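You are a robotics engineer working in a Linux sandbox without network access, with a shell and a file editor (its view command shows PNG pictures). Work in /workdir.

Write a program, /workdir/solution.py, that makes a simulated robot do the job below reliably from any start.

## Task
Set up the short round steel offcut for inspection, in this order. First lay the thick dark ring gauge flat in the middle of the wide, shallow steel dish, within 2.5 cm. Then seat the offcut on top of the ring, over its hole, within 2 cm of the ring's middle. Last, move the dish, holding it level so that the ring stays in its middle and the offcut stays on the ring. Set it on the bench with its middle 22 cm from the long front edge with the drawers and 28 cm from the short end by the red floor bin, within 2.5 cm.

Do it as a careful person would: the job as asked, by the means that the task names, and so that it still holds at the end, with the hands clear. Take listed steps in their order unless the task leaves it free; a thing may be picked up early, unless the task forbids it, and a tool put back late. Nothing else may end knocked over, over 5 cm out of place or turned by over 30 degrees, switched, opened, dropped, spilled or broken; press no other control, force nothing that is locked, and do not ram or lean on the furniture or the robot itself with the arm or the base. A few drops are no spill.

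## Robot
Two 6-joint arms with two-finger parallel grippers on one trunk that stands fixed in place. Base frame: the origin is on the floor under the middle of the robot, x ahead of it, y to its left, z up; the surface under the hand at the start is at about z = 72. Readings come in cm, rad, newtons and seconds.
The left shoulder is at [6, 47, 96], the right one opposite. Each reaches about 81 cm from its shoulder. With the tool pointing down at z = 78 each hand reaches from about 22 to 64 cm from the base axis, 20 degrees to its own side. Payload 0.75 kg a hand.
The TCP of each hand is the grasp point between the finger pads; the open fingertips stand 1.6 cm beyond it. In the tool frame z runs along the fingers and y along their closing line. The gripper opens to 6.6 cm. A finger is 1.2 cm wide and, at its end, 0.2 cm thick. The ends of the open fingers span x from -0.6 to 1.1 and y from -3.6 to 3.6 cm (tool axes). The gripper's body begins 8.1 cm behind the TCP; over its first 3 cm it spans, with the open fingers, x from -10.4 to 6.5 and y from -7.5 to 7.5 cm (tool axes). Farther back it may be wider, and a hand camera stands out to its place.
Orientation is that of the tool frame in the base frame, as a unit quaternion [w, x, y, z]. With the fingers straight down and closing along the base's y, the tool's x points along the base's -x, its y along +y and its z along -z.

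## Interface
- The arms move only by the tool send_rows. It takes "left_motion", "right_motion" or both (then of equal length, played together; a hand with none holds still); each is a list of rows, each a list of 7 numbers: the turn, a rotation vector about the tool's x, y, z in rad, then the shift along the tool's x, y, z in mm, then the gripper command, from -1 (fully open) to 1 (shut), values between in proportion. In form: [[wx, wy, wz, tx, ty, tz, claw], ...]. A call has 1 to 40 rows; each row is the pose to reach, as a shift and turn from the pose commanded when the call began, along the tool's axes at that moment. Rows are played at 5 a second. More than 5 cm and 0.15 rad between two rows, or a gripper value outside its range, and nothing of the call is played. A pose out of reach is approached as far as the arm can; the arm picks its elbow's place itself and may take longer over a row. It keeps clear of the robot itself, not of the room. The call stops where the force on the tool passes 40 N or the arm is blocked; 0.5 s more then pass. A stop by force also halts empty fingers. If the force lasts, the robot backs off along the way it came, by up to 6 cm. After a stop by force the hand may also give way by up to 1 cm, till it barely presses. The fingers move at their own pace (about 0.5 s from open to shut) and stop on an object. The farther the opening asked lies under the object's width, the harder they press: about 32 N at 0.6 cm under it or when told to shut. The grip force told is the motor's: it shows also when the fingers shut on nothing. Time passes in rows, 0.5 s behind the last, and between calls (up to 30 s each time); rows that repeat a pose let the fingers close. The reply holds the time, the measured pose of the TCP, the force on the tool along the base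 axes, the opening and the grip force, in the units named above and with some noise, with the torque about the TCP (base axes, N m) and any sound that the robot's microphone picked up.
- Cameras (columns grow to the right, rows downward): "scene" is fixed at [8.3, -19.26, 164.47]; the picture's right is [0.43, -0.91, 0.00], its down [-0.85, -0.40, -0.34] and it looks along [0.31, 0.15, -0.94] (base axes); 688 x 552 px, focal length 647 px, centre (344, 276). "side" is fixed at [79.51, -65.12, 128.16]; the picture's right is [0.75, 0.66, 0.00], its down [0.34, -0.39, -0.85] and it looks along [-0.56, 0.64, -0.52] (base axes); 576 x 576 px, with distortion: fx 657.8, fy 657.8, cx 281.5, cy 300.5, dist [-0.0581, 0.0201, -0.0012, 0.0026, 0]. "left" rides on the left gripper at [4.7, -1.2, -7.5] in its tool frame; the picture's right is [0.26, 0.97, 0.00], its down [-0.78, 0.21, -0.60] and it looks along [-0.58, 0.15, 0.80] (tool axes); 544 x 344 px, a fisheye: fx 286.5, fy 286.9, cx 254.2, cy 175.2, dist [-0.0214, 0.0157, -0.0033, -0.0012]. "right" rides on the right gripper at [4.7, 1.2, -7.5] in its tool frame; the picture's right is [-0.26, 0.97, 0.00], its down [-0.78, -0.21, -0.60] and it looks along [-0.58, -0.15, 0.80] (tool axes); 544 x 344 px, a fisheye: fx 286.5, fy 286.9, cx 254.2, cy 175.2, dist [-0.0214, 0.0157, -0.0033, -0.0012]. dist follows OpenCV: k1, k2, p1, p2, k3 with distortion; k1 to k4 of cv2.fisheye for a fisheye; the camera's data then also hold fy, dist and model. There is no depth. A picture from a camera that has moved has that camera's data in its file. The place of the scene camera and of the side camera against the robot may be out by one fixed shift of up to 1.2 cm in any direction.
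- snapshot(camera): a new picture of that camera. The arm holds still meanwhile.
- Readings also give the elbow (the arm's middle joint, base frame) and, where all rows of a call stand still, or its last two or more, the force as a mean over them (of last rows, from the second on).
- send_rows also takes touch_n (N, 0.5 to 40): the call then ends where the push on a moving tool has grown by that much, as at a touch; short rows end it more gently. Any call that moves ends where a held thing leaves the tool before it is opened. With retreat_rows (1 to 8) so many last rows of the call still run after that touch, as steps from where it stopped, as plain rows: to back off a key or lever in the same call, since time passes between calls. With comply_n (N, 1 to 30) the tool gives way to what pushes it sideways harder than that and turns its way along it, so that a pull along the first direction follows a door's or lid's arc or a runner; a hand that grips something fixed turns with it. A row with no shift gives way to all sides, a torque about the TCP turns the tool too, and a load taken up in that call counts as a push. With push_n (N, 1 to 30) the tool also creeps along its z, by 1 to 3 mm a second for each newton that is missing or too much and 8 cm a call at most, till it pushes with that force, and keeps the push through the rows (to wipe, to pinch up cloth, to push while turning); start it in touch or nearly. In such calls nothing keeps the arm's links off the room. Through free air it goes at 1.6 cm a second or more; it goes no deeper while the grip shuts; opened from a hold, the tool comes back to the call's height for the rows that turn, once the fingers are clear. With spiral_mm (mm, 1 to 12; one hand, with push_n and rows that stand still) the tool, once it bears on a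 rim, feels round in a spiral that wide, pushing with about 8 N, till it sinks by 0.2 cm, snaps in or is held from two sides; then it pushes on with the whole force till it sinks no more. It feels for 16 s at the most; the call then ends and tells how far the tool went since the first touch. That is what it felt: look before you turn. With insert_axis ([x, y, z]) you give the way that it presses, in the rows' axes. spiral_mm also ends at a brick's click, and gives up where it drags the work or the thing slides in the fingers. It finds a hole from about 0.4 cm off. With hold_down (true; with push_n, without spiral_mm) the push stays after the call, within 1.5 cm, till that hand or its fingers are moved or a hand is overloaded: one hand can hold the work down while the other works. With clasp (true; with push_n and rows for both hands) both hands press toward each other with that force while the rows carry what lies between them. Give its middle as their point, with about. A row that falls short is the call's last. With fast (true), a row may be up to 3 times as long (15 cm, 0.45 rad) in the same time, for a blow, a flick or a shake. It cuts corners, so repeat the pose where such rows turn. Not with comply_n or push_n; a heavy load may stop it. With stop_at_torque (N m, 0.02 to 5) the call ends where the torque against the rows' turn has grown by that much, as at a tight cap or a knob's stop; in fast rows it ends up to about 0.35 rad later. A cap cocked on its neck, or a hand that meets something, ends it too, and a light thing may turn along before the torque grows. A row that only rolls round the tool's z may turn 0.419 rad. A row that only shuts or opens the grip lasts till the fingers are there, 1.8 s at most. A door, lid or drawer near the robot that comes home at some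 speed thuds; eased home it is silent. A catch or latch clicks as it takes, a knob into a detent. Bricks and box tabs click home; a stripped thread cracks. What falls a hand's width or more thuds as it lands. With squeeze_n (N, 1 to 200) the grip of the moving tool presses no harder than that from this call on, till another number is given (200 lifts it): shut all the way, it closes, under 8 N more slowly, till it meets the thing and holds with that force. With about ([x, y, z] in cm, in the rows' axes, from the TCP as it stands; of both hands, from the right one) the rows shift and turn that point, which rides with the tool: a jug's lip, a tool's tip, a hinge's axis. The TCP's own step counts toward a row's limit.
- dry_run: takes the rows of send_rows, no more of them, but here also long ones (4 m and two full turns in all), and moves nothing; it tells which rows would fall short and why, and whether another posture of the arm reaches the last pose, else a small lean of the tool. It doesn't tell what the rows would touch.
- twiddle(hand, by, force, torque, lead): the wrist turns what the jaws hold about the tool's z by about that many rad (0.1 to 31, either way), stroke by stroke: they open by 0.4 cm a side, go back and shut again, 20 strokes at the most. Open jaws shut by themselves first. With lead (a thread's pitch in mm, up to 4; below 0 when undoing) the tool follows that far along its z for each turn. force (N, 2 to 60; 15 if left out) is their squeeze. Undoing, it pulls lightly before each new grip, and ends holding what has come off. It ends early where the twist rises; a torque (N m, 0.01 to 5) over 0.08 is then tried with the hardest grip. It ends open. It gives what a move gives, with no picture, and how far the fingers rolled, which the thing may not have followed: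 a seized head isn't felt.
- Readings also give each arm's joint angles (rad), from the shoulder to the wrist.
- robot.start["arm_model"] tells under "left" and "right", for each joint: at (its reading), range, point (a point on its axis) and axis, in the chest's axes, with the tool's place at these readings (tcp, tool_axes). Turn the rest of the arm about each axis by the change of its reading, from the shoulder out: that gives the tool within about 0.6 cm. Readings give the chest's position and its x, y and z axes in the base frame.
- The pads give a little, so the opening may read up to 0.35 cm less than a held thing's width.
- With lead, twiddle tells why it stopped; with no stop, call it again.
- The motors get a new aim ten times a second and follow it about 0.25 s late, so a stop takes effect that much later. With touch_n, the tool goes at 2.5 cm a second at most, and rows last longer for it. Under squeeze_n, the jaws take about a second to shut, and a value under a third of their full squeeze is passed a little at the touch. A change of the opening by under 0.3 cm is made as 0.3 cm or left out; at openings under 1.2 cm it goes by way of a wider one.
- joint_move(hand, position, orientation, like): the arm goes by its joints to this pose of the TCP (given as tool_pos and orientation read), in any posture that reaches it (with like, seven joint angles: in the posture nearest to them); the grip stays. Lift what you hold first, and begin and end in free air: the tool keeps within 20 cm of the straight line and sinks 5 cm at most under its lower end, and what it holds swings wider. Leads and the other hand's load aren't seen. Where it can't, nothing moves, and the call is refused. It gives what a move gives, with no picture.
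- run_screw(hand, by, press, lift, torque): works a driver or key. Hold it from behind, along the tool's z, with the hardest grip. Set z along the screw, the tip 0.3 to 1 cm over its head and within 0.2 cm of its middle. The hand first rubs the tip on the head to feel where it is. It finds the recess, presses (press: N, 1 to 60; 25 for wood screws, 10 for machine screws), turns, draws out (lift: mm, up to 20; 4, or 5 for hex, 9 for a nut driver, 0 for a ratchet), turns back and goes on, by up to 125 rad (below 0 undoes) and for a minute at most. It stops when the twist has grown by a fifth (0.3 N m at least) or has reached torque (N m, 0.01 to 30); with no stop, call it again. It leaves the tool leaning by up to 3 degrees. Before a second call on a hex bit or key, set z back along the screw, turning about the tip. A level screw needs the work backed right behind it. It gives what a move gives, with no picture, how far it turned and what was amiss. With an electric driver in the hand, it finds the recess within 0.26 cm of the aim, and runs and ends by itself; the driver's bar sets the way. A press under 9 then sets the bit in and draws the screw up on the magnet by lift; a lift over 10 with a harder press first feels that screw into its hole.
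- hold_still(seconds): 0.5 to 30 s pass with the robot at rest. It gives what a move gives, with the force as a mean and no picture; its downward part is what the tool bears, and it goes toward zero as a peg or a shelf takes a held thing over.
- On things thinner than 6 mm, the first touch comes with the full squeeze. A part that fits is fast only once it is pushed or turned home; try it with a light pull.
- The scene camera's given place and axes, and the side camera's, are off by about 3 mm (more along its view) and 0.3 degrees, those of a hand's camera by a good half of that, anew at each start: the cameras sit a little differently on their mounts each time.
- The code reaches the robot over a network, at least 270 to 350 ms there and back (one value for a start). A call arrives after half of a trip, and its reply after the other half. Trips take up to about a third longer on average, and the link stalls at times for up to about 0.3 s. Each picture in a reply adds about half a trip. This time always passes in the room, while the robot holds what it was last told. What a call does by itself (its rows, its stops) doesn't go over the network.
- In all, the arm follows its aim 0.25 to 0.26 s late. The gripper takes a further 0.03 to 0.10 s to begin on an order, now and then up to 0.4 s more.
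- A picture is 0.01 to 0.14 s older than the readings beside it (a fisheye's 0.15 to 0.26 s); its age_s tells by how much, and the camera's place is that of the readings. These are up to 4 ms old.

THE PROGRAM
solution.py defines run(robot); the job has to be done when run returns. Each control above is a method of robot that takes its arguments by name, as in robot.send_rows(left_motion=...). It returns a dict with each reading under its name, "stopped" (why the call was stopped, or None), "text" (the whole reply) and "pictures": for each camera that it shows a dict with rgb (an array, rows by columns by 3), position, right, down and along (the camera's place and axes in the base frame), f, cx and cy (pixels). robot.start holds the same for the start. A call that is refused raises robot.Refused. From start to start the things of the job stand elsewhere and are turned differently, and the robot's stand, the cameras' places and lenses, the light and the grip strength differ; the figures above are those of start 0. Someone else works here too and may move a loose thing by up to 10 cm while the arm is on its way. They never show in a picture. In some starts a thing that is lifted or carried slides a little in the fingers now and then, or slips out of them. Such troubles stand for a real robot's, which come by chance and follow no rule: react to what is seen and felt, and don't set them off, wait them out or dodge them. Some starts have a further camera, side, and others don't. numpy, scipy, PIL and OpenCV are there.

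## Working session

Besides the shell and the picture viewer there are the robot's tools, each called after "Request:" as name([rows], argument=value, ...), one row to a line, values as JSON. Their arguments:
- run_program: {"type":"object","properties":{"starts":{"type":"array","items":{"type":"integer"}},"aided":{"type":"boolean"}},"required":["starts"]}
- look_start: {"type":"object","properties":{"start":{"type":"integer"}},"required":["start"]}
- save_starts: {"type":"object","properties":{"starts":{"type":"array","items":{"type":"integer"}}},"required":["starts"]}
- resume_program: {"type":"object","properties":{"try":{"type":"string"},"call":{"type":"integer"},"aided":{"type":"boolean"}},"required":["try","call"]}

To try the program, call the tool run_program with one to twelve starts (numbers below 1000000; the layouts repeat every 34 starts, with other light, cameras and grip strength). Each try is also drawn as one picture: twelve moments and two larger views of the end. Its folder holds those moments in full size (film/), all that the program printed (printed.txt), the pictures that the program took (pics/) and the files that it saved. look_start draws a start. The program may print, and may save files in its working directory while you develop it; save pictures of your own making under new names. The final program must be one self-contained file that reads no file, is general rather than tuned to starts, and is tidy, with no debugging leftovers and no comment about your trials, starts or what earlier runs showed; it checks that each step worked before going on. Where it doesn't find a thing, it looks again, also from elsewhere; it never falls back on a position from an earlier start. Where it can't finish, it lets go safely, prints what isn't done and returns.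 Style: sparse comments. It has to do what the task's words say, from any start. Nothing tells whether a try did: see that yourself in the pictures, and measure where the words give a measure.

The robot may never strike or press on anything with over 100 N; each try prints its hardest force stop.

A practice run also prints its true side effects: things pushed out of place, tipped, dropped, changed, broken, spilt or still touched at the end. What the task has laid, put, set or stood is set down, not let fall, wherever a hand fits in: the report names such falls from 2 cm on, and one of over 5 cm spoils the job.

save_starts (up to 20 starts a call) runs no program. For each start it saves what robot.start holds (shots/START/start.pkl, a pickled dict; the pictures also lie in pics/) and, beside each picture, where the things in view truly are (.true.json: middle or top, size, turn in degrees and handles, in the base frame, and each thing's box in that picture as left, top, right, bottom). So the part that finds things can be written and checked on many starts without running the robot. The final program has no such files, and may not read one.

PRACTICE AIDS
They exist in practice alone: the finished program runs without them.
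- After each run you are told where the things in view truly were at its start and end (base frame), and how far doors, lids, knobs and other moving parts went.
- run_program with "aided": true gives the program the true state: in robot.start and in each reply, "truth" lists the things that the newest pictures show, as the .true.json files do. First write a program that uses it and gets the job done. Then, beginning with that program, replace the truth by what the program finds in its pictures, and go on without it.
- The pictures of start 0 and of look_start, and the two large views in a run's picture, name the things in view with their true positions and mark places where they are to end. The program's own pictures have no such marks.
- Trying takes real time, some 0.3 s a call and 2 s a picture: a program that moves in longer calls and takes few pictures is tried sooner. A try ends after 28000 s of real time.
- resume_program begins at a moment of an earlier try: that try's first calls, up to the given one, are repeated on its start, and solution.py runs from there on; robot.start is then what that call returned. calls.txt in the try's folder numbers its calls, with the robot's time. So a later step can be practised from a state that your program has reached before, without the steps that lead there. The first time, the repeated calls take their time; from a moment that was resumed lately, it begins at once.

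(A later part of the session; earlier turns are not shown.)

```bash
cd /workdir/dev; wc -l main.py; sed -n 1,420p main.py
```

```text
999 main.py
"""Stacks the ring gauge and the offcut in the steel dish, then carries the dish to its place.

Lengths are in cm and angles in rad. The scene camera's picture of the bench top serves as a map;
each hand picture is matched to it, which tells where that hand truly is.
"""
import copy
from contextlib import suppress
from dataclasses import dataclass, replace
from typing import Callable

import cv2
import numpy as np
from scipy.ndimage import median_filter
from scipy.optimize import least_squares
from scipy.spatial import cKDTree
from scipy.spatial.transform import Rotation

FROM_FRONT, FROM_END = 22.0, 28.0
BENCH_Z = 72.0
BENCH_LOW, BENCH_HIGH = np.array([14.0, -75.0]), np.array([68.0, 40.0])
DISH_R, DISH_H, FLOOR_R, FLOOR_H = 7.38, 4.1, 6.3, 1.45
WALL_R, WALL_SLOPE, MOST_DROOP = 6.68, np.radians(18), np.radians(12)
RING_R, RING_H, HOLE_R = 2.53, 2.4, 1.1
CUT_R, CUT_H = 0.98, 1.4

FULL_OPENING, WRIST_BACK, WRIST_REACH = 6.6, 20.0, 58.0
PLATFORM_X, PLATFORM_TOP = 18.0, 83.5
TRAVEL_Z = 87.0
DISH_LIFT, LOW_LIFT, HIGH_LIFT = 1.5, 3.0, 4.9
SEAT_OFFSET = 0.85  # dead centre, the offcut tips into the hole's chamfer
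DEAD_BAND = np.radians([0.35, 1.7, 0.0, 0.85, 0.55, 0.55, 0.35])
SKEW_SPREAD = np.repeat([0.015, 0.045, 0.005, 0.2, 0.9], (4, 3, 3, 3, 3))
FINGER = np.array([(s * x, y, z) for s in (1, -1) for x, y, z in
                   ((0.6, 0, 1.6), (0.6, 0.3, 1.6), (1.3, 0, -2), (1.9, 0, -5), (2.0, 3, -3.5), (2.2, 4.3, -6.5))])
BODY = np.array([(x, s * y, z) for s in (1, -1) for z in (-7.5, -11) for x, y in ((6.5, 2.5), (2, 7.5), (-2, 7.5), (-10.4, 2.5))])
DOWN = np.diag([-1.0, 1.0, -1.0])
UP, TCP = np.array([0.0, 0.0, 1.0]), np.zeros(3)
ROUNDS = 16


class Setback(Exception):
    """A step did not work; the bench has to be looked at anew."""


def turn(vector):
    return Rotation.from_rotvec(vector).as_matrix()


def turn_of(matrix):
    return Rotation.from_matrix(matrix).as_rotvec()


def orientation(angles):
    """Tool axes for a heading, a forward lean and a leftward lean of the fingers."""
    return Rotation.from_euler("ZYX", np.multiply(angles, (1, -1, 1))).as_matrix() @ DOWN


def apart(a, b):
    return float(np.hypot(a[0] - b[0], a[1] - b[1]))


def circle(count):
    angles = np.linspace(0, 2 * np.pi, count, endpoint=False)
    return np.stack([np.cos(angles), np.sin(angles)], -1)


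def blur(image, sigma):
    return cv2.GaussianBlur(image, (0, 0), sigma)


def sample(image, pixels):
    pixels = pixels.astype(np.float32)
    return cv2.remap(image, pixels[..., 0], pixels[..., 1], cv2.INTER_LINEAR, borderMode=cv2.BORDER_REPLICATE)


# Pictures

class View:
    """A picture with its camera."""

    def __init__(self, picture):
        self.lens = picture
        self.place = np.array(picture["position"], float)
        self.axes = np.array([picture[k] for k in ("right", "down", "along")], float)
        self.fisheye = picture.get("model") == "fisheye"
        self.rgb = picture["rgb"].astype(np.float32)
        self.grey = np.log(blur(self.rgb.mean(2), 0.6) + 8)
        self.free = np.pad(np.ones(np.array(self.grey.shape) - 4, np.float32), 2)
        slope = np.hypot(*np.gradient(blur(self.grey, 1.0)))
        busy = (slope > 0.035) | (blur(self.rgb, 1.0).max(2) > 245)
        if self.fisheye:
            busy |= self.grey < np.log(50)
        self.plain = 1 - cv2.dilate(busy.astype(np.float32), np.ones((5, 5)))

    def moved(self, error, pivot):
        other = copy.copy(self)
        other.place = pivot + error[3:] + turn(error[:3]) @ (self.place - pivot)
        other.axes = self.axes @ turn(error[:3]).T
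        return other

    def without(self, points):
        """The same view with the convex body around these points masked out."""
        other = copy.copy(self)
        mask = np.zeros_like(self.free)
        cv2.fillConvexPoly(mask, cv2.convexHull(self.project(points).astype(np.int32)), 1)
        other.free = self.free * (1 - cv2.dilate(mask, np.ones((9, 9))))
        return other

    def bend(self, angle):
        k, t = self.lens["dist"], angle * angle
        return 1 + t * (k[0] + t * (k[1] + t * (k[2] + t * k[3])))

    def project(self, points):
        x, y, z = np.moveaxis((points - self.place) @ self.axes.T, -1, 0)
        if self.fisheye:
            r = np.hypot(x, y) + 1e-9
            angle = np.minimum(np.arctan2(r, z), 1.5)
            scale = angle * self.bend(angle) / r
        else:
            scale = 1 / np.maximum(z, 1e-3)
        c = self.lens
        return np.stack([c["cx"] + c["f"] * x * scale, c["cy"] + c.get("fy", c["f"]) * y * scale], -1)

    def flat(self, image, origin, shape, step, z):
        """The image laid out on the level plane z, rows along x, and where that plane is seen."""
        x, y = np.indices(shape) * step + np.reshape(origin, (2, 1, 1))
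        points = np.stack([x, y, np.full_like(x, z)], -1)
        pixels = self.project(points)
        steep = self.place[2] - z > 0.4 * np.linalg.norm(points - self.place, axis=-1)
        return sample(image, pixels), steep & (sample(self.free, pixels) > 0.99)


class BenchMap:
    """The fine specks of the bench top, against which hand pictures are located."""

    STEP, ORIGIN, SHAPE = 0.15, np.array([0.0, -100.0]), (600, 1120)
    PATCH, WINDOW = 15, 420

    def __init__(self):
        self.specks = np.zeros(self.SHAPE, np.float32)
        self.known = np.zeros(self.SHAPE, bool)

    def texture(self, view, origin, shape):
        layers, seen = view.flat(np.dstack([view.grey, view.plain]), origin, shape, self.STEP, BENCH_Z)
        mask = (seen & (layers[..., 1] > 0.99)).astype(np.float32)

        def smooth(image, width):
            return blur(image * mask, width / self.STEP) / (blur(mask, width / self.STEP) + 1e-4)

        fine = (smooth(layers[..., 0], 0.15) - smooth(layers[..., 0], 0.6)) * mask
        return np.clip(fine / np.sqrt(smooth(fine * fine, 2.0) + 1e-6), -3, 3), mask > 0

    def add(self, view):
        specks, seen = self.texture(view, self.ORIGIN, self.SHAPE)
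        new = seen & ~self.known
        self.specks[new] = specks[new]
        self.known |= new

    def match(self, view, search):
        """Places on the bench, and for each how well its patch fits the map at every shift."""
        corner = np.rint((view.place[:2] + 12 * view.axes[2, :2] - self.ORIGIN) / self.STEP).astype(int) - self.WINDOW // 2
        specks, seen = self.texture(view, self.ORIGIN + corner * self.STEP, (self.WINDOW,) * 2)
        n, m = self.PATCH, self.PATCH + search
        places, fits = [], []
        for i in range(n, self.WINDOW - n, n):
            for j in range(n, self.WINDOW - n, n):
                u, v = corner + (i, j)
                patch = np.s_[i - n:i + n + 1, j - n:j + n + 1]
                if not (m <= u < self.SHAPE[0] - m and m <= v < self.SHAPE[1] - m) or seen[patch].mean() < 0.6:
                    continue
                if self.known[u - n:u + n + 1, v - n:v + n + 1].mean() > 0.4:
                    around = self.specks[u - m:u + m + 1, v - m:v + m + 1]
                    fits.append(cv2.matchTemplate(around, specks[patch], cv2.TM_CCORR) / specks[patch].size)
                    places.append([*(self.ORIGIN + self.STEP * np.array([u, v])), BENCH_Z])
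        return np.array(places), np.array(fits)

    def locate(self, view, pivot, guess, spread):
        """The turn about the pivot and the shift that lay the view onto the map, or None."""
        error = guess.copy()
        wide = spread[0] > 0.03
        for search, slack in ((40, 3.0), (10, 2.0), (5, 1.0), (4, 0.8))[0 if wide else 1:]:
            now = view.moved(error, pivot)
            places, fits = self.match(now, search)
            if len(places) < 15:
                return None
            rays = places - now.place
            slide = np.zeros((len(places), 2, 6))
            for k, axis in enumerate(np.eye(3)):
                for column, motion in ((k, np.cross(axis, places - pivot - error[3:])), (k + 3, axis[None])):
                    slide[:, :, column] = (motion - rays * motion[:, 2:] / rays[:, 2:])[:, :2] / self.STEP
            shifts = np.array([peak_of(fit, np.unravel_index(fit.argmax(), fit.shape)) for fit in fits]) - search
            weight = np.clip(fits.max((1, 2)), 0.01, 1)
            start = self.consensus(slide, shifts, weight, fits, spread) if search > 10 else np.zeros(6)

            def misfit(step):
                miss = np.linalg.norm(slide @ step - shifts, axis=1) / slack
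                return np.r_[np.sqrt(weight * np.arctan(miss ** 2) + 1e-9), 0.5 * (error + step - guess) / spread]

            step = least_squares(misfit, start, x_scale=spread).x
            error += step
        agree = np.linalg.norm(slide @ step - shifts, axis=1) < 1.2
        DEBUG and print('    reg', len(agree), agree.sum(), np.round(np.degrees(error[:3]), 1), np.round(error[3:], 2), 'wide' * int(wide))
        return error if agree.sum() >= max(14, 0.25 * len(agree)) else None

    @staticmethod
    def consensus(slide, shifts, weight, fits, spread):
        votes = np.array([np.maximum(blur(fit, 1.0), 0) ** 2 for fit in fits])
        count, search = len(fits), fits.shape[1] // 2
        random = np.random.default_rng(0)
        best, most = np.zeros(6), 0
        for _ in range(800):
            three = random.choice(count, 3, replace=False, p=weight ** 4 / np.sum(weight ** 4))
            A = slide[three].reshape(6, 6) * spread
            step = np.linalg.solve(A.T @ A + 2 * np.eye(6), A.T @ shifts[three].ravel())
            cells = np.clip(np.rint(slide @ (step * spread)).astype(int) + search, 0, 2 * search)
            total = votes[np.arange(count), cells[:, 0], cells[:, 1]].sum()
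            if total > most and np.abs(step).max() < 3.2:
                best, most = step * spread, total
        return best


def peak_of(score, cell):
    """The place of a peak, to a fraction of a cell."""
    low = np.maximum(np.array(cell) - 2, 0)
    weight = np.maximum(score[low[0]:cell[0] + 3, low[1]:cell[1] + 3] - score[cell] + 0.25 * abs(score[cell]), 1e-12)
    return low + (np.indices(weight.shape) * weight).sum((1, 2)) / weight.sum()


class Sheet:
    """The edges that a view shows on a level plane."""

    def __init__(self, view, low, high, z, finest=0.04):
        pixel = np.linalg.norm(np.r_[(low + high) / 2, BENCH_Z + 3] - view.place) / view.lens["f"]
        self.origin, self.step = low, float(np.clip(pixel, max(finest, (high - low).max() / 700), 0.12))
        shape = tuple(np.ceil((high - low) / self.step).astype(int) + 1)
        layers, seen = view.flat(np.dstack([view.grey, view.rgb]), low, shape, self.step, z)
        self.grey, rgb = blur(layers[..., 0], 0.8), layers[..., 1:]
        self.tint = (rgb.max(2) - rgb.min(2)) / (rgb.max(2) + 20)
        self.seen = cv2.erode(seen.astype(np.float32), np.ones((5, 5)))
        gx, gy = np.gradient(self.grey)
        size = np.hypot(gx, gy) + 1e-9
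        self.ux, self.uy = gx / size, gy / size
        self.edge = self.seen * size ** 2 / (size ** 2 + 0.015 ** 2)

    def band(self, inner, outer):
        n = int(outer / self.step) + 2
        x, y = np.mgrid[-n:n + 1, -n:n + 1] * self.step
        r = np.hypot(x, y)
        weight = np.clip(np.minimum(r - inner, outer - r) / self.step + 0.5, 0, 1)
        return weight / weight.sum(), np.arctan2(y, x)

    @staticmethod
    def sum(image, kernel):
        return cv2.filter2D(image, cv2.CV_32F, kernel.astype(np.float32), borderType=cv2.BORDER_CONSTANT)

    def mean(self, image, inner, outer):
        kernel = self.band(inner, outer)[0]
        return self.sum(image * self.seen, kernel) / np.maximum(self.sum(self.seen, kernel), 1e-3)

    def circle(self, radius, width, sign=0, least=0.55):
        """How well a circle fits round each cell; sign 1 is bright inside, -1 dark inside, 0 either."""
        kernel, angle = self.band(radius - width / 2, radius + width / 2)
        if sign:
            a, b = -sign * self.ux, -sign * self.uy
        else:
            a, b, angle = self.ux ** 2 - self.uy ** 2, 2 * self.ux * self.uy, 2 * angle
        fit = self.sum(a * self.edge, kernel * np.cos(angle)) + self.sum(b * self.edge, kernel * np.sin(angle))
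        return np.maximum(fit, 0) / np.maximum(self.sum(self.seen, kernel), least)

    def peaks(self, score, margin, count):
        m = int(margin / self.step)
        cells = np.argwhere(((score == cv2.dilate(score, np.ones((9, 9)))) & (score > 0.1))[m:-m, m:-m]) + m
        cells = sorted(map(tuple, cells), key=lambda cell: -score[cell])[:count]
        return [(self.origin + self.step * peak_of(score, cell), float(score[cell])) for cell in cells]


def trace(view, middle, z, radius, sign):
    """Fits a circle to the edge near it; gives its middle and the share of it that fits."""
    out = circle(48)
    pixel = np.linalg.norm(np.r_[middle, z] - view.place) / view.lens["f"]
    radii = radius + np.linspace(-1, 1, 21) * max(0.2, 2 * pixel)

    def along(image, r):
        xy = middle + out[:, None] * r[:, None]
        return sample(image, view.project(np.dstack([xy, np.full(xy.shape[:2], z)])))

    step = along(view.grey, radii - pixel) - along(view.grey, radii + pixel)
    step = step * sign if sign else np.abs(step)
    best, seen = step.argmax(1), along(view.free, radii).min(1) > 0.99
    good = seen & (step.max(1) > 0.045) & (best > 0) & (best < 20)
    basis, offset, weight = np.c_[out, np.ones(48)], radii[best] - radius, 1.0 * good
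    for scale in (3, 2, 1, 0.7, 0.7):
        fit = np.linalg.solve(basis.T * weight @ basis + np.diag([0.5, 0.5, 1]), basis.T * weight @ offset)
        weight = good / (1 + ((offset - basis @ fit) / (scale * max(pixel, 0.06))) ** 4)
    DEBUG > 1 and print('     trace', np.round(middle, 2), np.round(fit, 2), round(weight.sum() / max(seen.sum(), 26), 2))
    return middle + fit[:2], weight.sum() / max(seen.sum(), 26)


def dish_candidates(view, low, high, foot):
    pad = DISH_R + 1.5
    top, floor = (Sheet(view, low - pad, high + pad, foot + z, 0.08) for z in (DISH_H, FLOOR_H))
    least = 0.3 if view.fisheye else 0.5
    fit = np.sqrt(top.circle(DISH_R, 0.45, least=least) * floor.circle(FLOOR_R, 0.35, least=least))
    alone = np.clip(1.15 - top.circle(DISH_R + 0.8, 0.5, least=least), 0, 1)
    shine = top.mean(top.grey, 3.5, 6) - top.mean(top.grey, 7.8, 9)
    return top.peaks(1.3 * fit * alone * np.clip(1.2 + 2 * shine, 0, 1), pad, 1)


def ring_candidates(view, low, high, foot):
    pad, z = RING_R + 0.5, foot + RING_H
    sheet = Sheet(view, low - pad, high + pad, z)
    fit = np.sqrt(sheet.circle(RING_R, 0.2) * sheet.circle(HOLE_R, 0.25, -1))
    plain = np.clip(1.3 - sheet.mean(sheet.edge, 1.6, 2.1), 0, 1)
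    grey = np.clip(2.5 - 5 * sheet.mean(sheet.tint, 1.4, 2.3), 0, 1)
    found = [(*trace(view, xy, z, RING_R, 0), score) for xy, score in sheet.peaks(fit * plain * grey, pad, 3)]
    return [(xy, np.sqrt(share * score)) for xy, share, score in found]


def bedded_ring_candidates(view, low, high, foot):
    pad, z = RING_R + 1.5, foot + RING_H
    sheet = Sheet(view, low - pad, high + pad, z)
    dark = np.clip(0.7 + 2 * (sheet.mean(sheet.grey, 3.2, 4) - sheet.mean(sheet.grey, 1.7, 2.4)), 0, 1)
    found = [(*trace(view, xy, z, RING_R, 0), score) for xy, score in sheet.peaks(sheet.circle(RING_R, 0.2) * dark, pad, 3)]
    return [(xy, np.sqrt(share * score)) for xy, share, score in found]


def offcut_candidates(view, low, high, foot):
    pad, z = 3.0, foot + CUT_H
    sheet = Sheet(view, low - pad, high + pad, z)
    plain = np.clip((1.7 if view.fisheye else 1.35) - sheet.mean(sheet.edge, 1.9, 3.0), 0, 1)
    grey = np.clip(2.5 - 5 * sheet.mean(sheet.tint, -1, 0.8), 0, 1)
    found = [(*trace(view, xy, z, CUT_R, 1), score) for xy, score in sheet.peaks(sheet.circle(CUT_R, 2 * sheet.step, 1) * plain * grey, pad, 8)]
    return [(xy, share * score) for xy, share, score in found]


def find_edge(view, low, high, axis, inward):
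    """The innermost long, sharp, straight edge across this axis: a point on it and its inward normal."""
    step, low = 0.15, np.array(low)
    grey, seen = view.flat(view.grey, low, tuple(((high - low) / step).astype(int)), step, BENCH_Z)
    grey, seen = (np.moveaxis(image, axis, 0) for image in (blur(grey, 1.0), cv2.erode(seen.astype(np.float32), np.ones((7, 7)))))
    rise = np.gradient(grey, axis=0)
    rise -= median_filter(rise, (17, 1))
    sharp = seen * rise ** 2 / (rise ** 2 + 0.015 ** 2)
    rows, columns = np.indices(sharp.shape)
    slopes = np.linspace(-0.14, 0.14, 57)
    fit = []
    for slope in slopes:
        pixels = np.dstack([columns, rows + slope * (columns - columns.mean())])
        fit.append(sample(sharp, pixels).sum(1) / np.maximum(sample(seen, pixels).sum(1), 14 / step))
    fit = np.array(fit, np.float32)
    cells = np.argwhere((fit == cv2.dilate(fit, np.ones((113, 13)))) & (fit > 0.5))
    DEBUG and print('    edges', [(float(round(low[axis] + step * c[1], 1)), float(round(slopes[c[0]], 3)), round(float(fit[tuple(c)]), 2)) for c in cells])
    if not len(cells):
        return None
    k, row = peak_of(fit, tuple(cells[np.argmax(inward * cells[:, 1])]))
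    point, normal = (low + high) / 2, np.full(2, -np.interp(k, range(len(slopes)), slopes))
    point[axis], normal[axis] = low[axis] + step * row, 1
    return point, inward * normal / np.linalg.norm(normal)


# Things

@dataclass(frozen=True)
class Thing:
    name: str
    candidates: Callable
    radius: float
    height: float
    gap: float  # opening of the fingers on the way in
    widths: tuple  # openings that mean it is held
    tips: float  # height of the fingertips over its foot
    seat: float = 0.0  # height at which it bears another thing
    room: float = 0.0  # how far from its middle that thing may lie

    def sightings(self, view, foot, reach):
        """Where the middle of its foot might be, around this one and at the same height, with scores."""
        found = [(np.r_[xy, foot[2]], score) for xy, score in self.candidates(view, foot[:2] - reach, foot[:2] + reach, foot[2])]
        DEBUG and print('    find', self.name, np.round(foot, 1), '->', *[f'{np.round(f[:2], 2)} {c:.2f}' for f, c in sorted(found, key=lambda f: -f[1])[:2]])
        return found

    def find(self, view, foot, reach, least):
        foot, score = max(self.sightings(view, foot, reach), key=lambda sighting: sighting[1], default=(None, 0))
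        return foot if score >= least else None

    def held_by(self, arm):
        return arm.claw == 1 and self.widths[0] < arm.opening < self.widths[1]

    def outline(self, foot):
        rim = (self.radius + 0.1) * np.c_[circle(36), np.zeros(36)]
        return foot + np.r_[rim, rim + self.height * UP]


DISH = Thing("dish", dish_candidates, 7.5, 4.2, 3.4, (0.08, 1.2), 1.8, FLOOR_H, FLOOR_R - 0.5)
RING = Thing("ring", ring_candidates, RING_R, RING_H, FULL_OPENING, (4.5, 5.6), 0.45, RING_H, RING_R)
BEDDED_RING = replace(RING, candidates=bedded_ring_candidates)
OFFCUT = Thing("offcut", offcut_candidates, 1.1, CUT_H, 4.6, (1.6, 2.5), 0.3)
STACK = (DISH, RING, OFFCUT)


# Arms

class Arm:
    """One arm. Its places are those of the bench map: the readings set right by 'error'.

    That error follows from the 'skew' (offsets of the joints, of the tool and of the map),
    which a Kalman filter learns from the hand's pictures.
    """

    def __init__(self, robot, side, bench):
        self.robot, self.side, self.bench = robot, side, bench
        self.model = {k: np.array(v, float) for k, v in robot.start["arm_model"][side].items()}
        self.chest = np.array(robot.start["chest position"], float)
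        self.shoulder = self.chest + self.model["point"][1]
        self.skew, self.doubt, self.sure = np.zeros(16), np.diag(SKEW_SPREAD ** 2), False
        self.slack, self.claw, self.easy_reach = np.zeros(7), -1.0, 50.0
        self.read(robot.start)

    def read(self, reply):
        w, *xyz = reply[self.side + "_orientation"]
        self.read_axes = Rotation.from_quat([*xyz, w]).as_matrix()
```

```bash
cd /workdir/dev; sed -n 421,800p main.py
```

```text
        self.read_place = np.array(reply[self.side + "_tool_pos"], float)
        self.joints = np.array(reply[self.side + "_joint angles"], float)
        self.opening, self.force = reply[self.side + "_opening"], reply[self.side + "_force"]
        self.error = self.sensitivity(self.joints) @ self.skew

    @property
    def axes(self):
        return turn(self.error[:3]) @ self.read_axes

    @property
    def angles(self):
        heading, lean, side = Rotation.from_matrix(self.axes @ DOWN).as_euler("ZYX")
        bearing = self.bearing(self.point())
        return np.array([bearing + (heading - bearing + np.pi) % (2 * np.pi) - np.pi, -lean, side])

    def point(self, at=TCP):
        return self.read_place + self.error[3:] + at @ self.axes.T

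    def bearing(self, place):
        return np.arctan2(*(place[:2] - self.shoulder[:2])[::-1])

    def forward(self, joints):
        R, t, axes, points = np.eye(3), self.chest, [], []
        for axis, point, angle in zip(self.model["axis"], self.model["point"], joints - self.model["at"]):
            axes.append(R @ axis)
            points.append(t + R @ point)
            R = R @ turn(axis * angle)
            t = points[-1] - R @ point
        tcp = t + R @ self.model["tcp"]
        jacobian = np.c_[np.cross(axes, tcp - np.array(points)), WRIST_BACK * np.array(axes)].T
        return tcp, R @ self.model["tool_axes"].T, jacobian

    def sensitivity(self, joints):
        _, R, J = self.forward(joints)
        return np.c_[np.r_[J[3:] / WRIST_BACK, J[:3]], np.kron(np.eye(2), R), np.eye(6)[:, 3:]]

    def solve(self, place, axes, joints):
        for _ in range(2):
            tcp, R, J = self.forward(joints)
            miss = np.r_[place - tcp, WRIST_BACK * turn_of(axes @ R.T)]
            joints = joints + J.T @ np.linalg.solve(J @ J.T + 0.3 * np.eye(6), miss)
        return joints

    def strain(self, place, angles, at, heavy=False):
        """How awkward a pose is; infinite if out of reach or too near the robot's platform."""
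        R = orientation(angles)
        tcp = place - R @ at
        wrist = tcp - self.skew[-3:] - WRIST_BACK * R[:, 2] - self.shoulder
        body = tcp - self.skew[-3:] + BODY @ R.T
        room = np.maximum(body[:, 0] - PLATFORM_X, body[:, 2] - PLATFORM_TOP - 3).min()
        reach = np.linalg.norm(wrist)
        if reach > WRIST_REACH or np.hypot(*wrist[:2]) < 19 or room < 0.8:
            return np.inf
        return (0.06 * max(reach - self.easy_reach + 10 * heavy, 25 - reach, 0) ** 2 + 0.3 * max(3.5 - room, 0) ** 2
                + 0.3 * abs(angles[0] - self.bearing(tcp)))

    def play(self, rows, **options):
        try:
            reply = self.robot.send_rows(**{self.side + "_motion": np.array(rows, float).tolist()}, **options)
        except self.robot.Refused as refusal:
            raise Setback(f"the {self.side} arm refused a move: {refusal}") from refusal
        before = self.joints
        self.read(reply)
        self.doubt[:13, :13] += np.diag((0.15 * SKEW_SPREAD[:13]) ** 2) * min(np.abs(self.joints - before).max(), 1)
        if reply["stopped"]:
            self.slack[:] = 0
            self.easy_reach -= 2 * ("force" in reply["stopped"])
            raise Setback(f"the {self.side} arm {reply['stopped']}")

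    def follow(self, path):
        """Goes through poses, commanding each joint beyond its dead band the way that it moves."""
        tcp, R, _ = self.forward(self.joints)
        offset, twist = tcp - self.read_place, R @ self.read_axes.T
        first, lead = self.joints, self.slack.copy()
        origin, frame, _ = self.forward(first + lead)
        joints, held, rows = first, first.copy(), []
        for place, axes in path:
            for _ in range(2):
                error = self.sensitivity(joints) @ self.skew
                joints = self.solve(place - error[3:] + offset, twist @ turn(-error[:3]) @ axes, joints)
            moves = np.abs(joints - held) > 0.0015
            lead[moves] = (np.sign(joints - held) * DEAD_BAND / 2)[moves]
            held[moves] = joints[moves]
            tcp, R, _ = self.forward(held + lead)
            rows.append([*turn_of(frame.T @ R), *(10 * (tcp - origin) @ frame), self.claw])
        self.play(rows + rows[-1:] * 2)
        DEBUG and _LOG.append(('follow', (self.side, len(path), first, held.copy(), self.slack.copy(), lead.copy(), self.joints), None))
        stuck = np.abs(self.joints - first) < 0.003
        lag = held + lead - self.joints
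        self.slack = np.where(stuck, np.clip(lag, -DEAD_BAND / 2, DEAD_BAND / 2), lead)
        if abs(self.force[2]) > 17:  # a straining shoulder is not urged any harder
            self.slack[1] = lag[1]

    def go(self, place, angles=None, at=TCP, pace=2.6, within=0.5, tries=2):
        """Takes the tool's point 'at' straight to a place, by so many cm a row."""
        place = np.array(place, float)
        angles = self.angles if angles is None else np.array(angles, float)
        for _ in range(6):
            start, begin = self.point(at), self.angles
            way, swing = np.linalg.norm(place - start), np.linalg.norm(angles - begin)
            if not tries or (way < within and swing < 0.02 + 0.04 * within):
                return
            count = int(max((way + swing * np.linalg.norm(at)) / pace, swing / min(0.085, 0.06 * pace))) + 1
            path = []
            for share in np.arange(1, min(count, 36) + 1) / count:
                axes = orientation(begin + share * (angles - begin))
                path.append((start + share * (place - start) - axes @ at, axes))
            self.follow(path)
            tries -= count <= 36
            DEBUG and print('  go', self.side, np.round(place, 1), np.round(np.degrees(angles)), 'miss', np.round(self.point(at) - place, 2), np.round(np.degrees(self.angles - angles), 1))

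    def fingers(self, opening):
        self.claw = 1 - 2 * opening / FULL_OPENING
        self.play([[0, 0, 0, 0, 0, 0, self.claw]] * 3)

    def touch_down(self, force):
        self.play([[0, 0, 0, 0, 0, 0, self.claw]] * 6, push_n=force, insert_axis=(-UP @ self.axes).tolist())

    def back_off(self, z, pace=2.6):
        """Draws back along the fingers till the hand is that high."""
        along = self.axes[:, 2]
        if self.point()[2] < z - 1:
            self.go(self.point() + along * (z - self.point()[2]) / along[2], pace=pace, tries=1)

    def travel(self, place, angles, at=TCP):
        """Goes to a pose by way of a safe height."""
        tcp = np.array(place) - orientation(angles) @ at
        if apart(tcp, self.point()) > 3 or abs(angles[0] - self.angles[0]) > 0.3:
            self.back_off(TRAVEL_Z)
            self.go([*tcp[:2], max(tcp[2], TRAVEL_Z)], angles, tries=1)
        self.go(place, angles, at, within=1.2)

    def park(self):
        place = self.shoulder + (30, np.sign(self.shoulder[1]) * 14, 0)
        if np.linalg.norm(self.point() - place) > 5:
            self.travel(place, (self.bearing(place), 0, 0))

    def inspect(self, place):
        """A picture of this place on the bench from above, or None if the hand can't get there."""
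        at = np.array([-4.2, 0.0, 17.0])
        poses = [(self.bearing(place) + swing, lean, 0) for swing in np.radians(range(-90, 91, 30)) for lean in (-0.2, 0, 0.2, 0.4)]
        costs = [self.strain(place, angles, at) + 5 * (angles[1] + 0.2) ** 2 for angles in poses]
        if np.isinf(min(costs)):
            return None
        self.travel(place, poses[np.argmin(costs)], at)
        return self.look()

    def look(self):
        """A picture from the hand, set right by the bench map; it also corrects the hand's pose."""
        view = View(self.robot.snapshot(camera=self.side)["pictures"][self.side])
        for sign in (1, -1):
            finger = (FINGER + (0, self.opening / 2, 0)) * (1, sign, 1)
            view = view.without(self.read_place + finger @ self.read_axes.T)
        A = self.sensitivity(self.joints)
        doubt = A @ self.doubt @ A.T + np.diag(np.repeat([0.005, 0.1], 3) ** 2)
        near, far = np.repeat([0.015, 0.3], 3), np.repeat([0.05, 1.0], 3)
        for spread in (near, far)[0 if (np.diag(doubt) < near ** 2).all() else 1:]:
            error = self.bench.locate(view, self.read_place, self.error, spread)
            self.sure = error is not None
            if self.sure:
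                DEBUG and print('    news', np.round(np.degrees((error - self.error)[:3]), 1), np.round((error - self.error)[3:], 2))
                gain = self.doubt @ A.T @ np.linalg.inv(doubt)
                self.skew = self.skew + gain @ (error - self.error)
                self.doubt = self.doubt - gain @ A @ self.doubt
                self.error = A @ self.skew
                break
        view = view.moved(self.error, self.read_place)
        DEBUG and HOOK(self, view)
        return view


class Balance:
    """Follows how the dish turns in the pinch, by where the hand's camera sees the ring in it."""

    PIVOT = np.array([0.0, 0.0, 1.3])

    def __init__(self, arm, view, at, ring_top):
        disc = np.mgrid[-3.2:3.2:0.2, -3.2:3.2:0.2, :1].reshape(3, -1).T
        points = ring_top + disc[np.linalg.norm(disc, axis=1) < 3.2]
        pattern = self.detail(view, points[None])[0]
        self.arm, self.at, self.pattern = arm, at, pattern[pattern != 0]
        self.points = (points[pattern != 0] - arm.point(self.PIVOT)) @ arm.axes

    @staticmethod
    def detail(view, points):
        return sample(view.free * np.tanh((blur(view.grey, 1.0) - blur(view.grey, 4.0)) / 0.1), view.project(points))

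    def measure(self):
        """The droop and the dish's foot in tool axes; None if the ring isn't recognised."""
        view = self.arm.look()
        spins = np.moveaxis(np.radians(np.mgrid[-20:21, :1, -15:16]), 0, -1)[:, 0]
        points = self.points @ turn(spins.reshape(-1, 3)).transpose(0, 2, 1)
        seen = self.detail(view, self.arm.point(self.PIVOT + points))
        fit = seen @ self.pattern / (np.linalg.norm(seen, axis=1) * np.linalg.norm(self.pattern) + 1e-6)
        spin = spins.reshape(-1, 3)[fit.argmax()]
        DEBUG and print('    droop', np.degrees(spin).round(), round(float(fit.max()), 2), len(self.pattern), self.arm.opening)
        return (spin[0], self.PIVOT + turn(spin) @ (self.at - self.PIVOT)) if fit.max() > 0.35 else None


# The job

@dataclass
class Move:
    """One hand's trip with a thing; 'at' is the middle of the thing's foot in tool axes."""
    arm: Arm
    thing: Thing
    source: np.ndarray
    target: np.ndarray
    at: np.ndarray
    take: tuple
    put: tuple
    cost: float


class Job:
    def __init__(self, robot):
        self.robot, self.bench = robot, BenchMap()
        self.arms = [Arm(robot, side, self.bench) for side in ("left", "right")]
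        self.goal, self.places, self.clutter, self.seated = None, {}, None, False

    def overview(self):
        for arm in self.arms:
            arm.park()
        scene = View(self.robot.snapshot(camera="scene")["pictures"]["scene"])
        self.bench.add(scene)
        return scene

    def measure_edge(self, poses, *where):
        """A bench edge on which two pictures of the left hand agree."""
        arm, edges = self.arms[0], []
        for place, heading in poses:
            arm.travel(place, (heading, 0, 0))
            view = arm.look()
            if not arm.sure:
                continue
            self.bench.add(view)
            edge = find_edge(view, *where)
            if edge is None:
                continue
            for other in edges:
                if abs((edge[0] - other[0]) @ edge[1]) < 0.7:
                    return np.mean([edge, other], axis=0)
            edges.append(edge)
        raise Setback("an edge of the bench can't be made out")

    def find_goal(self):
        self.overview()
        end = self.measure_edge((((34, 8, 94), -0.2), ((38, 16, 92), 1.2), ((42, 20, 90), 1.4), ((36, 18, 94), -0.2)),
                                (28.0, 22.0), (56.0, 56.0), 1, -1)
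        front = self.measure_edge((((42, 14, 89), -3.0), ((45, 18, 90), -2.9), ((42, 10, 88), -3.2), ((46, 22, 88), -2.6)),
                                  (8.0, -4.0), (34.0, 28.0), 0, 1)
        goal = np.linalg.solve([front[1], end[1]], [front[0] @ front[1] + FROM_FRONT, end[0] @ end[1] + FROM_END])
        DEBUG and print(" goal", goal)
        self.goal = np.r_[goal, BENCH_Z]

    def can_lie(self, thing, foot):
        """Whether the thing would be on or beside those below it in the stack."""
        for holder in STACK[:[t.name for t in STACK].index(thing.name)]:
            if holder.name in self.places:
                base = self.places[holder.name]
                on_it = foot[2] > base[2] + 1 and apart(foot, base) < holder.room
                if not on_it and apart(foot, base) < holder.radius + thing.radius - 0.8 - 2.5 * (holder is DISH):
                    return False
        return True

    def spot(self, view, middle, reach):
        """Notes what the view shows of the things not found yet."""
        # The dish's floor, seen through the ring's hole, looks much like a seated offcut.
        options = ((DISH, None, 0.4), (RING, None, 0.5), (BEDDED_RING, DISH, 0.5),
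                   (OFFCUT, None, 0.5), (OFFCUT, DISH, 0.5), (OFFCUT, RING, 0.35 if self.seated else 0.65))
        for name in (thing.name for thing in STACK):
            best = 0
            for thing, holder, least in (option for option in options if option[0].name == name):
                if not best and name in self.places and self.can_lie(thing, self.places[name]):
                    break
                if holder is None:
                    self.places.pop(name, None)
                    sightings = thing.sightings(view, middle, reach)
                elif holder.name in self.places:
                    seat = self.places[holder.name] + holder.seat * UP
                    sightings = [s for s in thing.sightings(view, seat, holder.room) if apart(s[0], seat) < holder.room]
                else:
                    continue
                for foot, score in sightings:
                    if score - least > best and self.can_lie(thing, foot):
                        self.places[name], best = foot, score - least

    def survey(self):
        """Finds the three things, with the hands' cameras where the scene camera doesn't show them."""
        scene = self.overview()
        last, self.places = self.places, {}
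        self.spot(scene, np.r_[(BENCH_LOW + BENCH_HIGH) / 2, BENCH_Z], (BENCH_HIGH - BENCH_LOW) / 2)
        aims = [place[:2] for name, place in last.items() if name not in self.places]
        aims += [self.places["dish"][:2]] if last and "dish" in self.places else []
        aims += [(x, y) for y in (-18, -34, -50, -64, -2, 14, 28) for x in (34, 52)]
        for aim in aims:
            if len(self.places) == 3:
                break
            aim = np.r_[aim, BENCH_Z]
            arm, other = sorted(self.arms, key=lambda arm: apart(arm.shoulder, aim))
            other.park()
            view = arm.inspect(aim)
            if view is not None:
                if arm.sure:
                    self.bench.add(view)
                self.spot(view, aim, 13)
        for thing in STACK:
            if thing.name not in self.places:
                raise Setback(f"the {thing.name} can't be found")
            scene = scene.without(thing.outline(self.places[thing.name]))
        step = 0.4
        plain, seen = scene.flat(scene.plain, BENCH_LOW, tuple(((BENCH_HIGH - BENCH_LOW + (8, 0)) / step).astype(int)), step, BENCH_Z + 1)
        busy = cv2.morphologyEx((seen & (plain < 0.5)).astype(np.uint8), cv2.MORPH_OPEN, np.ones((4, 4)))
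        self.clutter = BENCH_LOW + step * np.argwhere(busy)
        DEBUG and print(' survey', {t: np.round(p, 1).tolist() for t, p in self.places.items()})

    def obstacles(self, thing):
        """The ground plan of all that might be in the way of this thing."""
        mine, points = self.places[thing.name], [self.clutter]
        for other in STACK:
            foot = self.places[other.name]
            on_it = apart(foot, mine) < thing.radius and foot[2] >= mine[2]
            if not on_it and foot[2] + other.height > mine[2] + 0.5:
                points.append(other.outline(foot)[:, :2])
        return cKDTree(np.concatenate(points))

    @staticmethod
    def crowding(obstacles, thing, a, b):
        return max(thing.radius + 1.5 - obstacles.query(np.linspace(a[:2], b[:2], 20))[0].min(), 0)

    @staticmethod
    def plan(arm, thing, source, target, obstacles):
        """The easiest way for this arm to take a thing from one place to another; its cost may be infinite."""
        if thing is DISH:
            grips = [((0, side * WALL_SLOPE), side * WALL_R, side * MOST_DROOP) for side in (1, -1)]
        else:
            grips = [((lean, 0), 0, 0) for lean in np.radians(range(-30, 21, 5))]
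        moves = []
        for (lean, side), wall, droop in grips:
            depth = thing.tips + 0.5 + 0.3 * abs(np.sin(lean))
            at = (0, 0, 1.1) + (0, wall, -depth) @ orientation((0, lean, side))
            fingers = np.array([(0, s * (thing.gap / 2 + out), z) for s in (1, -1) for out, z in ((0.3, 1.6), (2, -2))]) - at
            options = []
            for foot in (source, target):
                headings = arm.bearing(foot) + np.radians(range(-120, 121, 15))
                heavy = thing is DISH and foot is source
                costs = np.max([[arm.strain(foot, (h, lean, side + d), at, heavy) for h in headings] for d in {0, droop}], axis=0)
                room = obstacles.query([(foot + fingers @ orientation((h, lean, side)).T)[:, :2] for h in headings])[0]
                crowded = foot is source or foot[2] == BENCH_Z
                options.append((headings, costs + crowded * (np.maximum(2.5 - room, 0) ** 2).sum(1)))
            (takes, take_costs), (puts, put_costs) = options
            cost = take_costs[:, None] + put_costs + (0.5 if wall else 0.1) * np.abs(takes[:, None] - puts) + 12 * lean ** 2
            i, j = np.unravel_index(cost.argmin(), cost.shape)
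            moves.append(Move(arm, thing, source, target, at, (takes[i], lean, side), (puts[j], lean, side), cost[i, j]))
        return min(moves, key=lambda move: move.cost)

    def route(self, thing, target):
        """The first move toward the target: straight there, or to a free place for the other hand."""
        source, obstacles = self.places[thing.name], self.obstacles(thing)

        def easiest(a, b):
            move = min((self.plan(arm, thing, a, b, obstacles) for arm in self.arms), key=lambda move: move.cost)
            move.cost += 0.5 * self.crowding(obstacles, thing, a, b) if thing is DISH else 0
            return move

        best = easiest(source, target)
        least = best.cost
        for x in self.goal[0] + np.array([-10, -4, 2]):
            for y in (-16, -10, -4, 2, 8):
                stop = np.array([max(x, PLATFORM_X + 13), y, BENCH_Z])
                detour = 4 + 5 * self.crowding(obstacles, thing, stop, stop) + 0.02 * (apart(source, stop) + apart(stop, target))
                if detour < least and apart(source, stop) > 5:
                    first = easiest(source, stop)
                    total = detour + first.cost + easiest(stop, target).cost
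                    if total < least:
                        best, least = first, total
        if np.isinf(least):
            raise Setback(f"the {thing.name} or its place is out of reach")
        DEBUG and print('route', best.arm.side, thing.name, np.round(best.source), np.round(best.target), np.round(np.degrees([best.take, best.put])).astype(int).tolist(), round(least, 1))
        return best
```

```bash
cd /workdir/dev; sed -n '801,$p' main.py; echo -------; cat tail.py; echo ------; cat build.py
```

```text
    def pick(self, move):
        arm, thing = move.arm, move.thing
        clear = thing.height - thing.tips + 1.0

        def approach(back):
            arm.go(move.source, move.take, move.at + (0, 0, back), pace=1.2, within=0.15)

        def sight(needed):
            foot = thing.find(arm.look(), move.source, 3, 0.35)
            if foot is None and needed:
                raise Setback(f"the {thing.name} is not where it was")
            if foot is not None and (needed or thing is not DISH or apart(foot, move.source) > 1):
                move.source = foot
            return (move.source - arm.point(move.at)) @ arm.axes

        for other in self.arms:
            if other is not arm:
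                other.park()
        arm.claw = 1 - 2 * thing.gap / FULL_OPENING
        arm.travel(move.source, move.take, move.at + (0, 0, clear + 7))
        miss = sight(True)
        for _ in range(3):
            if np.hypot(*miss[:2]) > 0.5 or miss[2] > clear + 1:
                approach(clear)
                if np.hypot(*sight(True)[:2]) > 0.5:
                    approach(clear)
            approach(0)
            miss = sight(False)
            DEBUG and print('  off', np.round(miss, 2))
            if np.abs(miss).max() < 0.35:
                break
        if np.abs(miss).max() > 0.7:
            raise Setback(f"the fingers don't get around the {thing.name}")
        move.at = move.at + miss * (1, 0, 1)
        arm.fingers(0)
        DEBUG and print("  gripped", thing.name, arm.opening)
        if not thing.held_by(arm):
            raise Setback(f"the fingers missed the {thing.name}")

    @staticmethod
    def check_hold(move):
        """Makes sure of the grip and notes how the thing lies in it; gives the picture."""
        arm, thing = move.arm, move.thing
        if not thing.held_by(arm):
            raise Setback(f"the {thing.name} slipped out")
        view = arm.look()
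        foot = thing.find(view, arm.point(move.at), 1.2, 0.3)
        if foot is not None:
            DEBUG and print('  slid', np.round((foot - arm.point()) @ arm.axes - move.at, 2), arm.opening)
            move.at = (foot - arm.point()) @ arm.axes
        return view

    def convey(self, move, place, angles):
        """Takes the ring or the offcut over a place, low, but clear of the dish's rim."""
        arm, start = move.arm, move.arm.point(move.at)
        path = np.linspace(start[:2], place[:2], 41)
        near = np.flatnonzero(np.linalg.norm(path - self.places["dish"][:2], axis=1) < DISH.radius + move.thing.radius + 4)
        if not len(near):
            legs = [(start, LOW_LIFT), (place, LOW_LIFT)]
        else:
            legs = [(start, LOW_LIFT), (path[near[0]], LOW_LIFT)] if near[0] else []
            legs += [(path[near[0]], HIGH_LIFT), (place, HIGH_LIFT)]
        for k, (xy, lift) in enumerate(legs):
            share = apart(xy, start) / max(apart(place, start), 1e-6)
            arm.go([*xy[:2], BENCH_Z + lift], arm.angles + share * (angles - arm.angles), move.at, pace=1.2 if k else 0.5, within=0.3)
            if k == 0:
                self.check_hold(move)

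    def aim(self, move, holder):
        """Hovers with the held thing right over its place, on the holder as it stands now; gives that place."""
        arm, target = move.arm, move.target
        seat, offset = target, (move.thing is OFFCUT and holder is not None) * SEAT_OFFSET * orientation(move.put)[:, 1]
        for attempt in range(6):
            view = self.check_hold(move).without(move.thing.outline(arm.point(move.at)))
            if holder is not None:
                foot = holder.find(view, seat - holder.seat * UP, 3, 0.4)
                if foot is None:
                    raise Setback(f"the {holder.name} is not where it was")
                seat = foot + holder.seat * UP
                target = seat + offset
            miss = arm.point(move.at) - target
            if np.hypot(*miss[:2]) < 0.2 + 0.1 * attempt and miss[2] < 1.5:
                return target
            if np.hypot(*miss[:2]) > 1.2:
                arm.go(target + miss[2] * UP, move.put, move.at, pace=0.8, within=0.3)
            arm.go(target + 0.9 * UP, move.put, move.at, pace=0.8, within=0.15)
        raise Setback(f"the {move.thing.name} doesn't get to its place")

    def carry(self, move):
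        """Takes the dish over its place, just clear of the bench, leaning the hand to keep it level."""
        arm, view = move.arm, move.arm.look()
        start = arm.point(move.at)
        balance = Balance(arm, view, move.at, start + self.places["ring"] - self.places["dish"] + RING_H * UP)
        lift = LOW_LIFT if self.crowding(self.obstacles(DISH), DISH, start, move.target) > 2 else DISH_LIFT
        sign = np.sign(move.take[2])
        lean = sign * MOST_DROOP / 3
        for share in np.linspace(0, 1, int(apart(start, move.target) / 12) + 2):
            place = start + share * (move.target - start) + lift * UP
            heading = move.take[0] + share * (move.put[0] - move.take[0])
            for _ in range(3):
                arm.go(place, (heading, 0, move.take[2] + lean), move.at, pace=0.9 if apart(place, arm.point(move.at)) > 3 else 0.35, within=0.35)
                found = balance.measure()
                if found is None or not DISH.held_by(arm) or sign * found[0] > MOST_DROOP + 0.07:
                    raise Setback("the dish has shifted in the fingers")
                droop, move.at = found
                lean, before = sign * np.clip(sign * droop, 0, MOST_DROOP), lean
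                if abs(lean - before) < 0.04 and np.linalg.norm(arm.point(move.at) - place) < 0.7:
                    break

    def put(self, move, target):
        """Lowers the held thing till it stands."""
        arm = move.arm
        arm.go(target + 0.1 * UP, None, move.at, pace=0.35, tries=1)
        for force in (1.5, 3, 5):
            arm.touch_down(force)
            DEBUG and print('  down', np.round(arm.point(move.at) - target, 2))
            if arm.point(move.at)[2] < target[2] + 0.4:
                break
        DEBUG and arm.look()
        self.places[move.thing.name] = arm.point(move.at)

    def put_back(self, move):
        """Sets the held thing down where it came from, or else right below."""
        if move.thing is not DISH:
            with suppress(Setback):
                self.convey(move, move.source, move.take)
                return self.put(move, move.source)
        with suppress(Setback):
            if move.thing.held_by(move.arm):
                self.put(move, np.r_[move.arm.point(move.at)[:2], BENCH_Z])

    def transfer(self, move, holder):
        arm, thing = move.arm, move.thing
        try:
            self.pick(move)
            if thing is DISH:
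                self.carry(move)
                self.put(move, move.target)
            else:
                self.convey(move, move.target, move.put)
                self.put(move, self.aim(move, holder))
                self.seated = holder is BEDDED_RING
        except Setback:
            if thing.held_by(arm):
                self.put_back(move)
            raise
        finally:
            if arm.claw == 1:
                arm.fingers(thing.gap)
            arm.back_off(BENCH_Z + 9, pace=1.0)
            DEBUG and arm.look()

    def open_steps(self):
        """For each step not done: what to move, where to, onto what, and its words."""
        dish, ring, offcut = (self.places.get(name) for name in ("dish", "ring", "offcut"))

        def near(a, b, limit):
            return a is not None and b is not None and apart(a, b) < limit

        steps = []
        if not near(ring, dish, 1.8):
            steps.append((BEDDED_RING if near(ring, dish, FLOOR_R) else RING, DISH, "lay the ring in the middle of the dish"))
        if not near(offcut, ring, 1.5):
            steps.append((OFFCUT, BEDDED_RING, "seat the offcut on the ring"))
        if not near(dish, self.goal, 1.6):
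            steps.append((DISH, None, "move the dish to its place"))
        return steps

    def advance(self):
        """Looks at the bench and makes the next move; False if none is left."""
        if self.goal is None:
            self.find_goal()
        self.survey()
        for thing, holder, _ in self.open_steps():
            target = self.goal if holder is None else self.places[holder.name] + holder.seat * UP
            move = self.route(thing, target)
            self.transfer(move, holder if move.target is target else None)
            return True
        return False


def run(robot):
    job = Job(robot)
    for _ in range(ROUNDS):
        try:
            if not job.advance():
                break
        except Setback as setback:
            print(f"Looking again: {setback}.")
            if DEBUG and 'be found' in str(setback): return
    for arm in job.arms:
        with suppress(Setback):
            arm.park()
    left = [words for _, _, words in job.open_steps()]
    print("Not done: " + "; ".join(left) + "." if left else "Done.")


DEBUG = 0
-------


import pickle as _pk, traceback as _tb
_LOG = []
_run = run
class _Rec:
    def __init__(s, r):
        s.r = r; s.start = r.start if 'arm_model' in r.start else {**_pk.load(open('/workdir/shots/7/start.pkl', 'rb')), **r.start}
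        s.Refused = r.Refused; s.n = 0; s.T = {}; s.tilt = 0; s.bench = None; s.note(s.start)
    def note(s, o):
        T = {t['name'].split()[-1]: (t['centre'], t.get('tilt')) for t in o.get('truth', []) if t['name'].split()[-1] in ('gauge', 'dish', 'offcut')}
        for t in o.get('truth', []):
            if 'bench top' in t['name']: s.bench = t.get('top') or t.get('centre')
        new = {k: v for k, v in T.items() if s.T.get(k) != v}
        s.T.update(T)
        if 'dish' in T: s.tilt = max(s.tilt, T['dish'][1])
        return new
    def __getattr__(s, name):
        def call(**kw):
            o = getattr(s.r, name)(**kw); s.n += 1
            _LOG.append((name, kw, o))
            if name == 'send_rows':
                ex = [l for l in o['text'].split('\n') if not l.startswith(('left_', 'right_', 'chest', 'clock', 'stops so far')) and 'joints allow' not in l]
                if ex or o['stopped']: print('  !! call', s.n, o['stopped'], ex)
            if name == 'snapshot': print('  [%d %s]' % (s.n, kw['camera']), s.note(o) or '')
            return o
        return call
def HOOK(arm, view):
    _LOG.append(('look', dict(side=arm.side, error=arm.error.copy(), place=arm.read_place, axes=arm.read_axes, opening=arm.opening, sure=arm.sure), None))
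DEBUG = 1
def run(robot):
    import sys, io
    out = sys.stdout; sys.stdout = open('dbg.txt', 'w')
    _LOG.append(('start', {}, robot.start)); R = _Rec(robot)
    try: globals().get('experiment', _run)(R)
    except Exception: _tb.print_exc(file=sys.stdout); _tb.print_exc(limit=-1, file=out)
    try:
        T = R.T; d = lambda a, b: round(apart(a, b), 1)
        print('RESULT ring', d(T['gauge'][0], T['dish'][0]), 'offcut', d(T['gauge'][0], T['offcut'][0]), 'tilt', T['offcut'][1], 'goal', d(T['dish'][0], (R.bench[0] - 13, R.bench[1] + 72)), 'most dish tilt', R.tilt)
    except Exception as e: print('no result', repr(e))
    sys.stdout.close(); sys.stdout = out
    _pk.dump(_LOG, open('log.pkl', 'wb'))
    for l in open('dbg.txt'):
        if not l.startswith((' ', 'plan', 'route')): print(l.rstrip()[:160])
------
lines=[l for l in open('/workdir/dev/main.py') if 'DEBUG' not in l]
open('/workdir/solution.py','w').write(''.join(lines).rstrip()+'\n')
```

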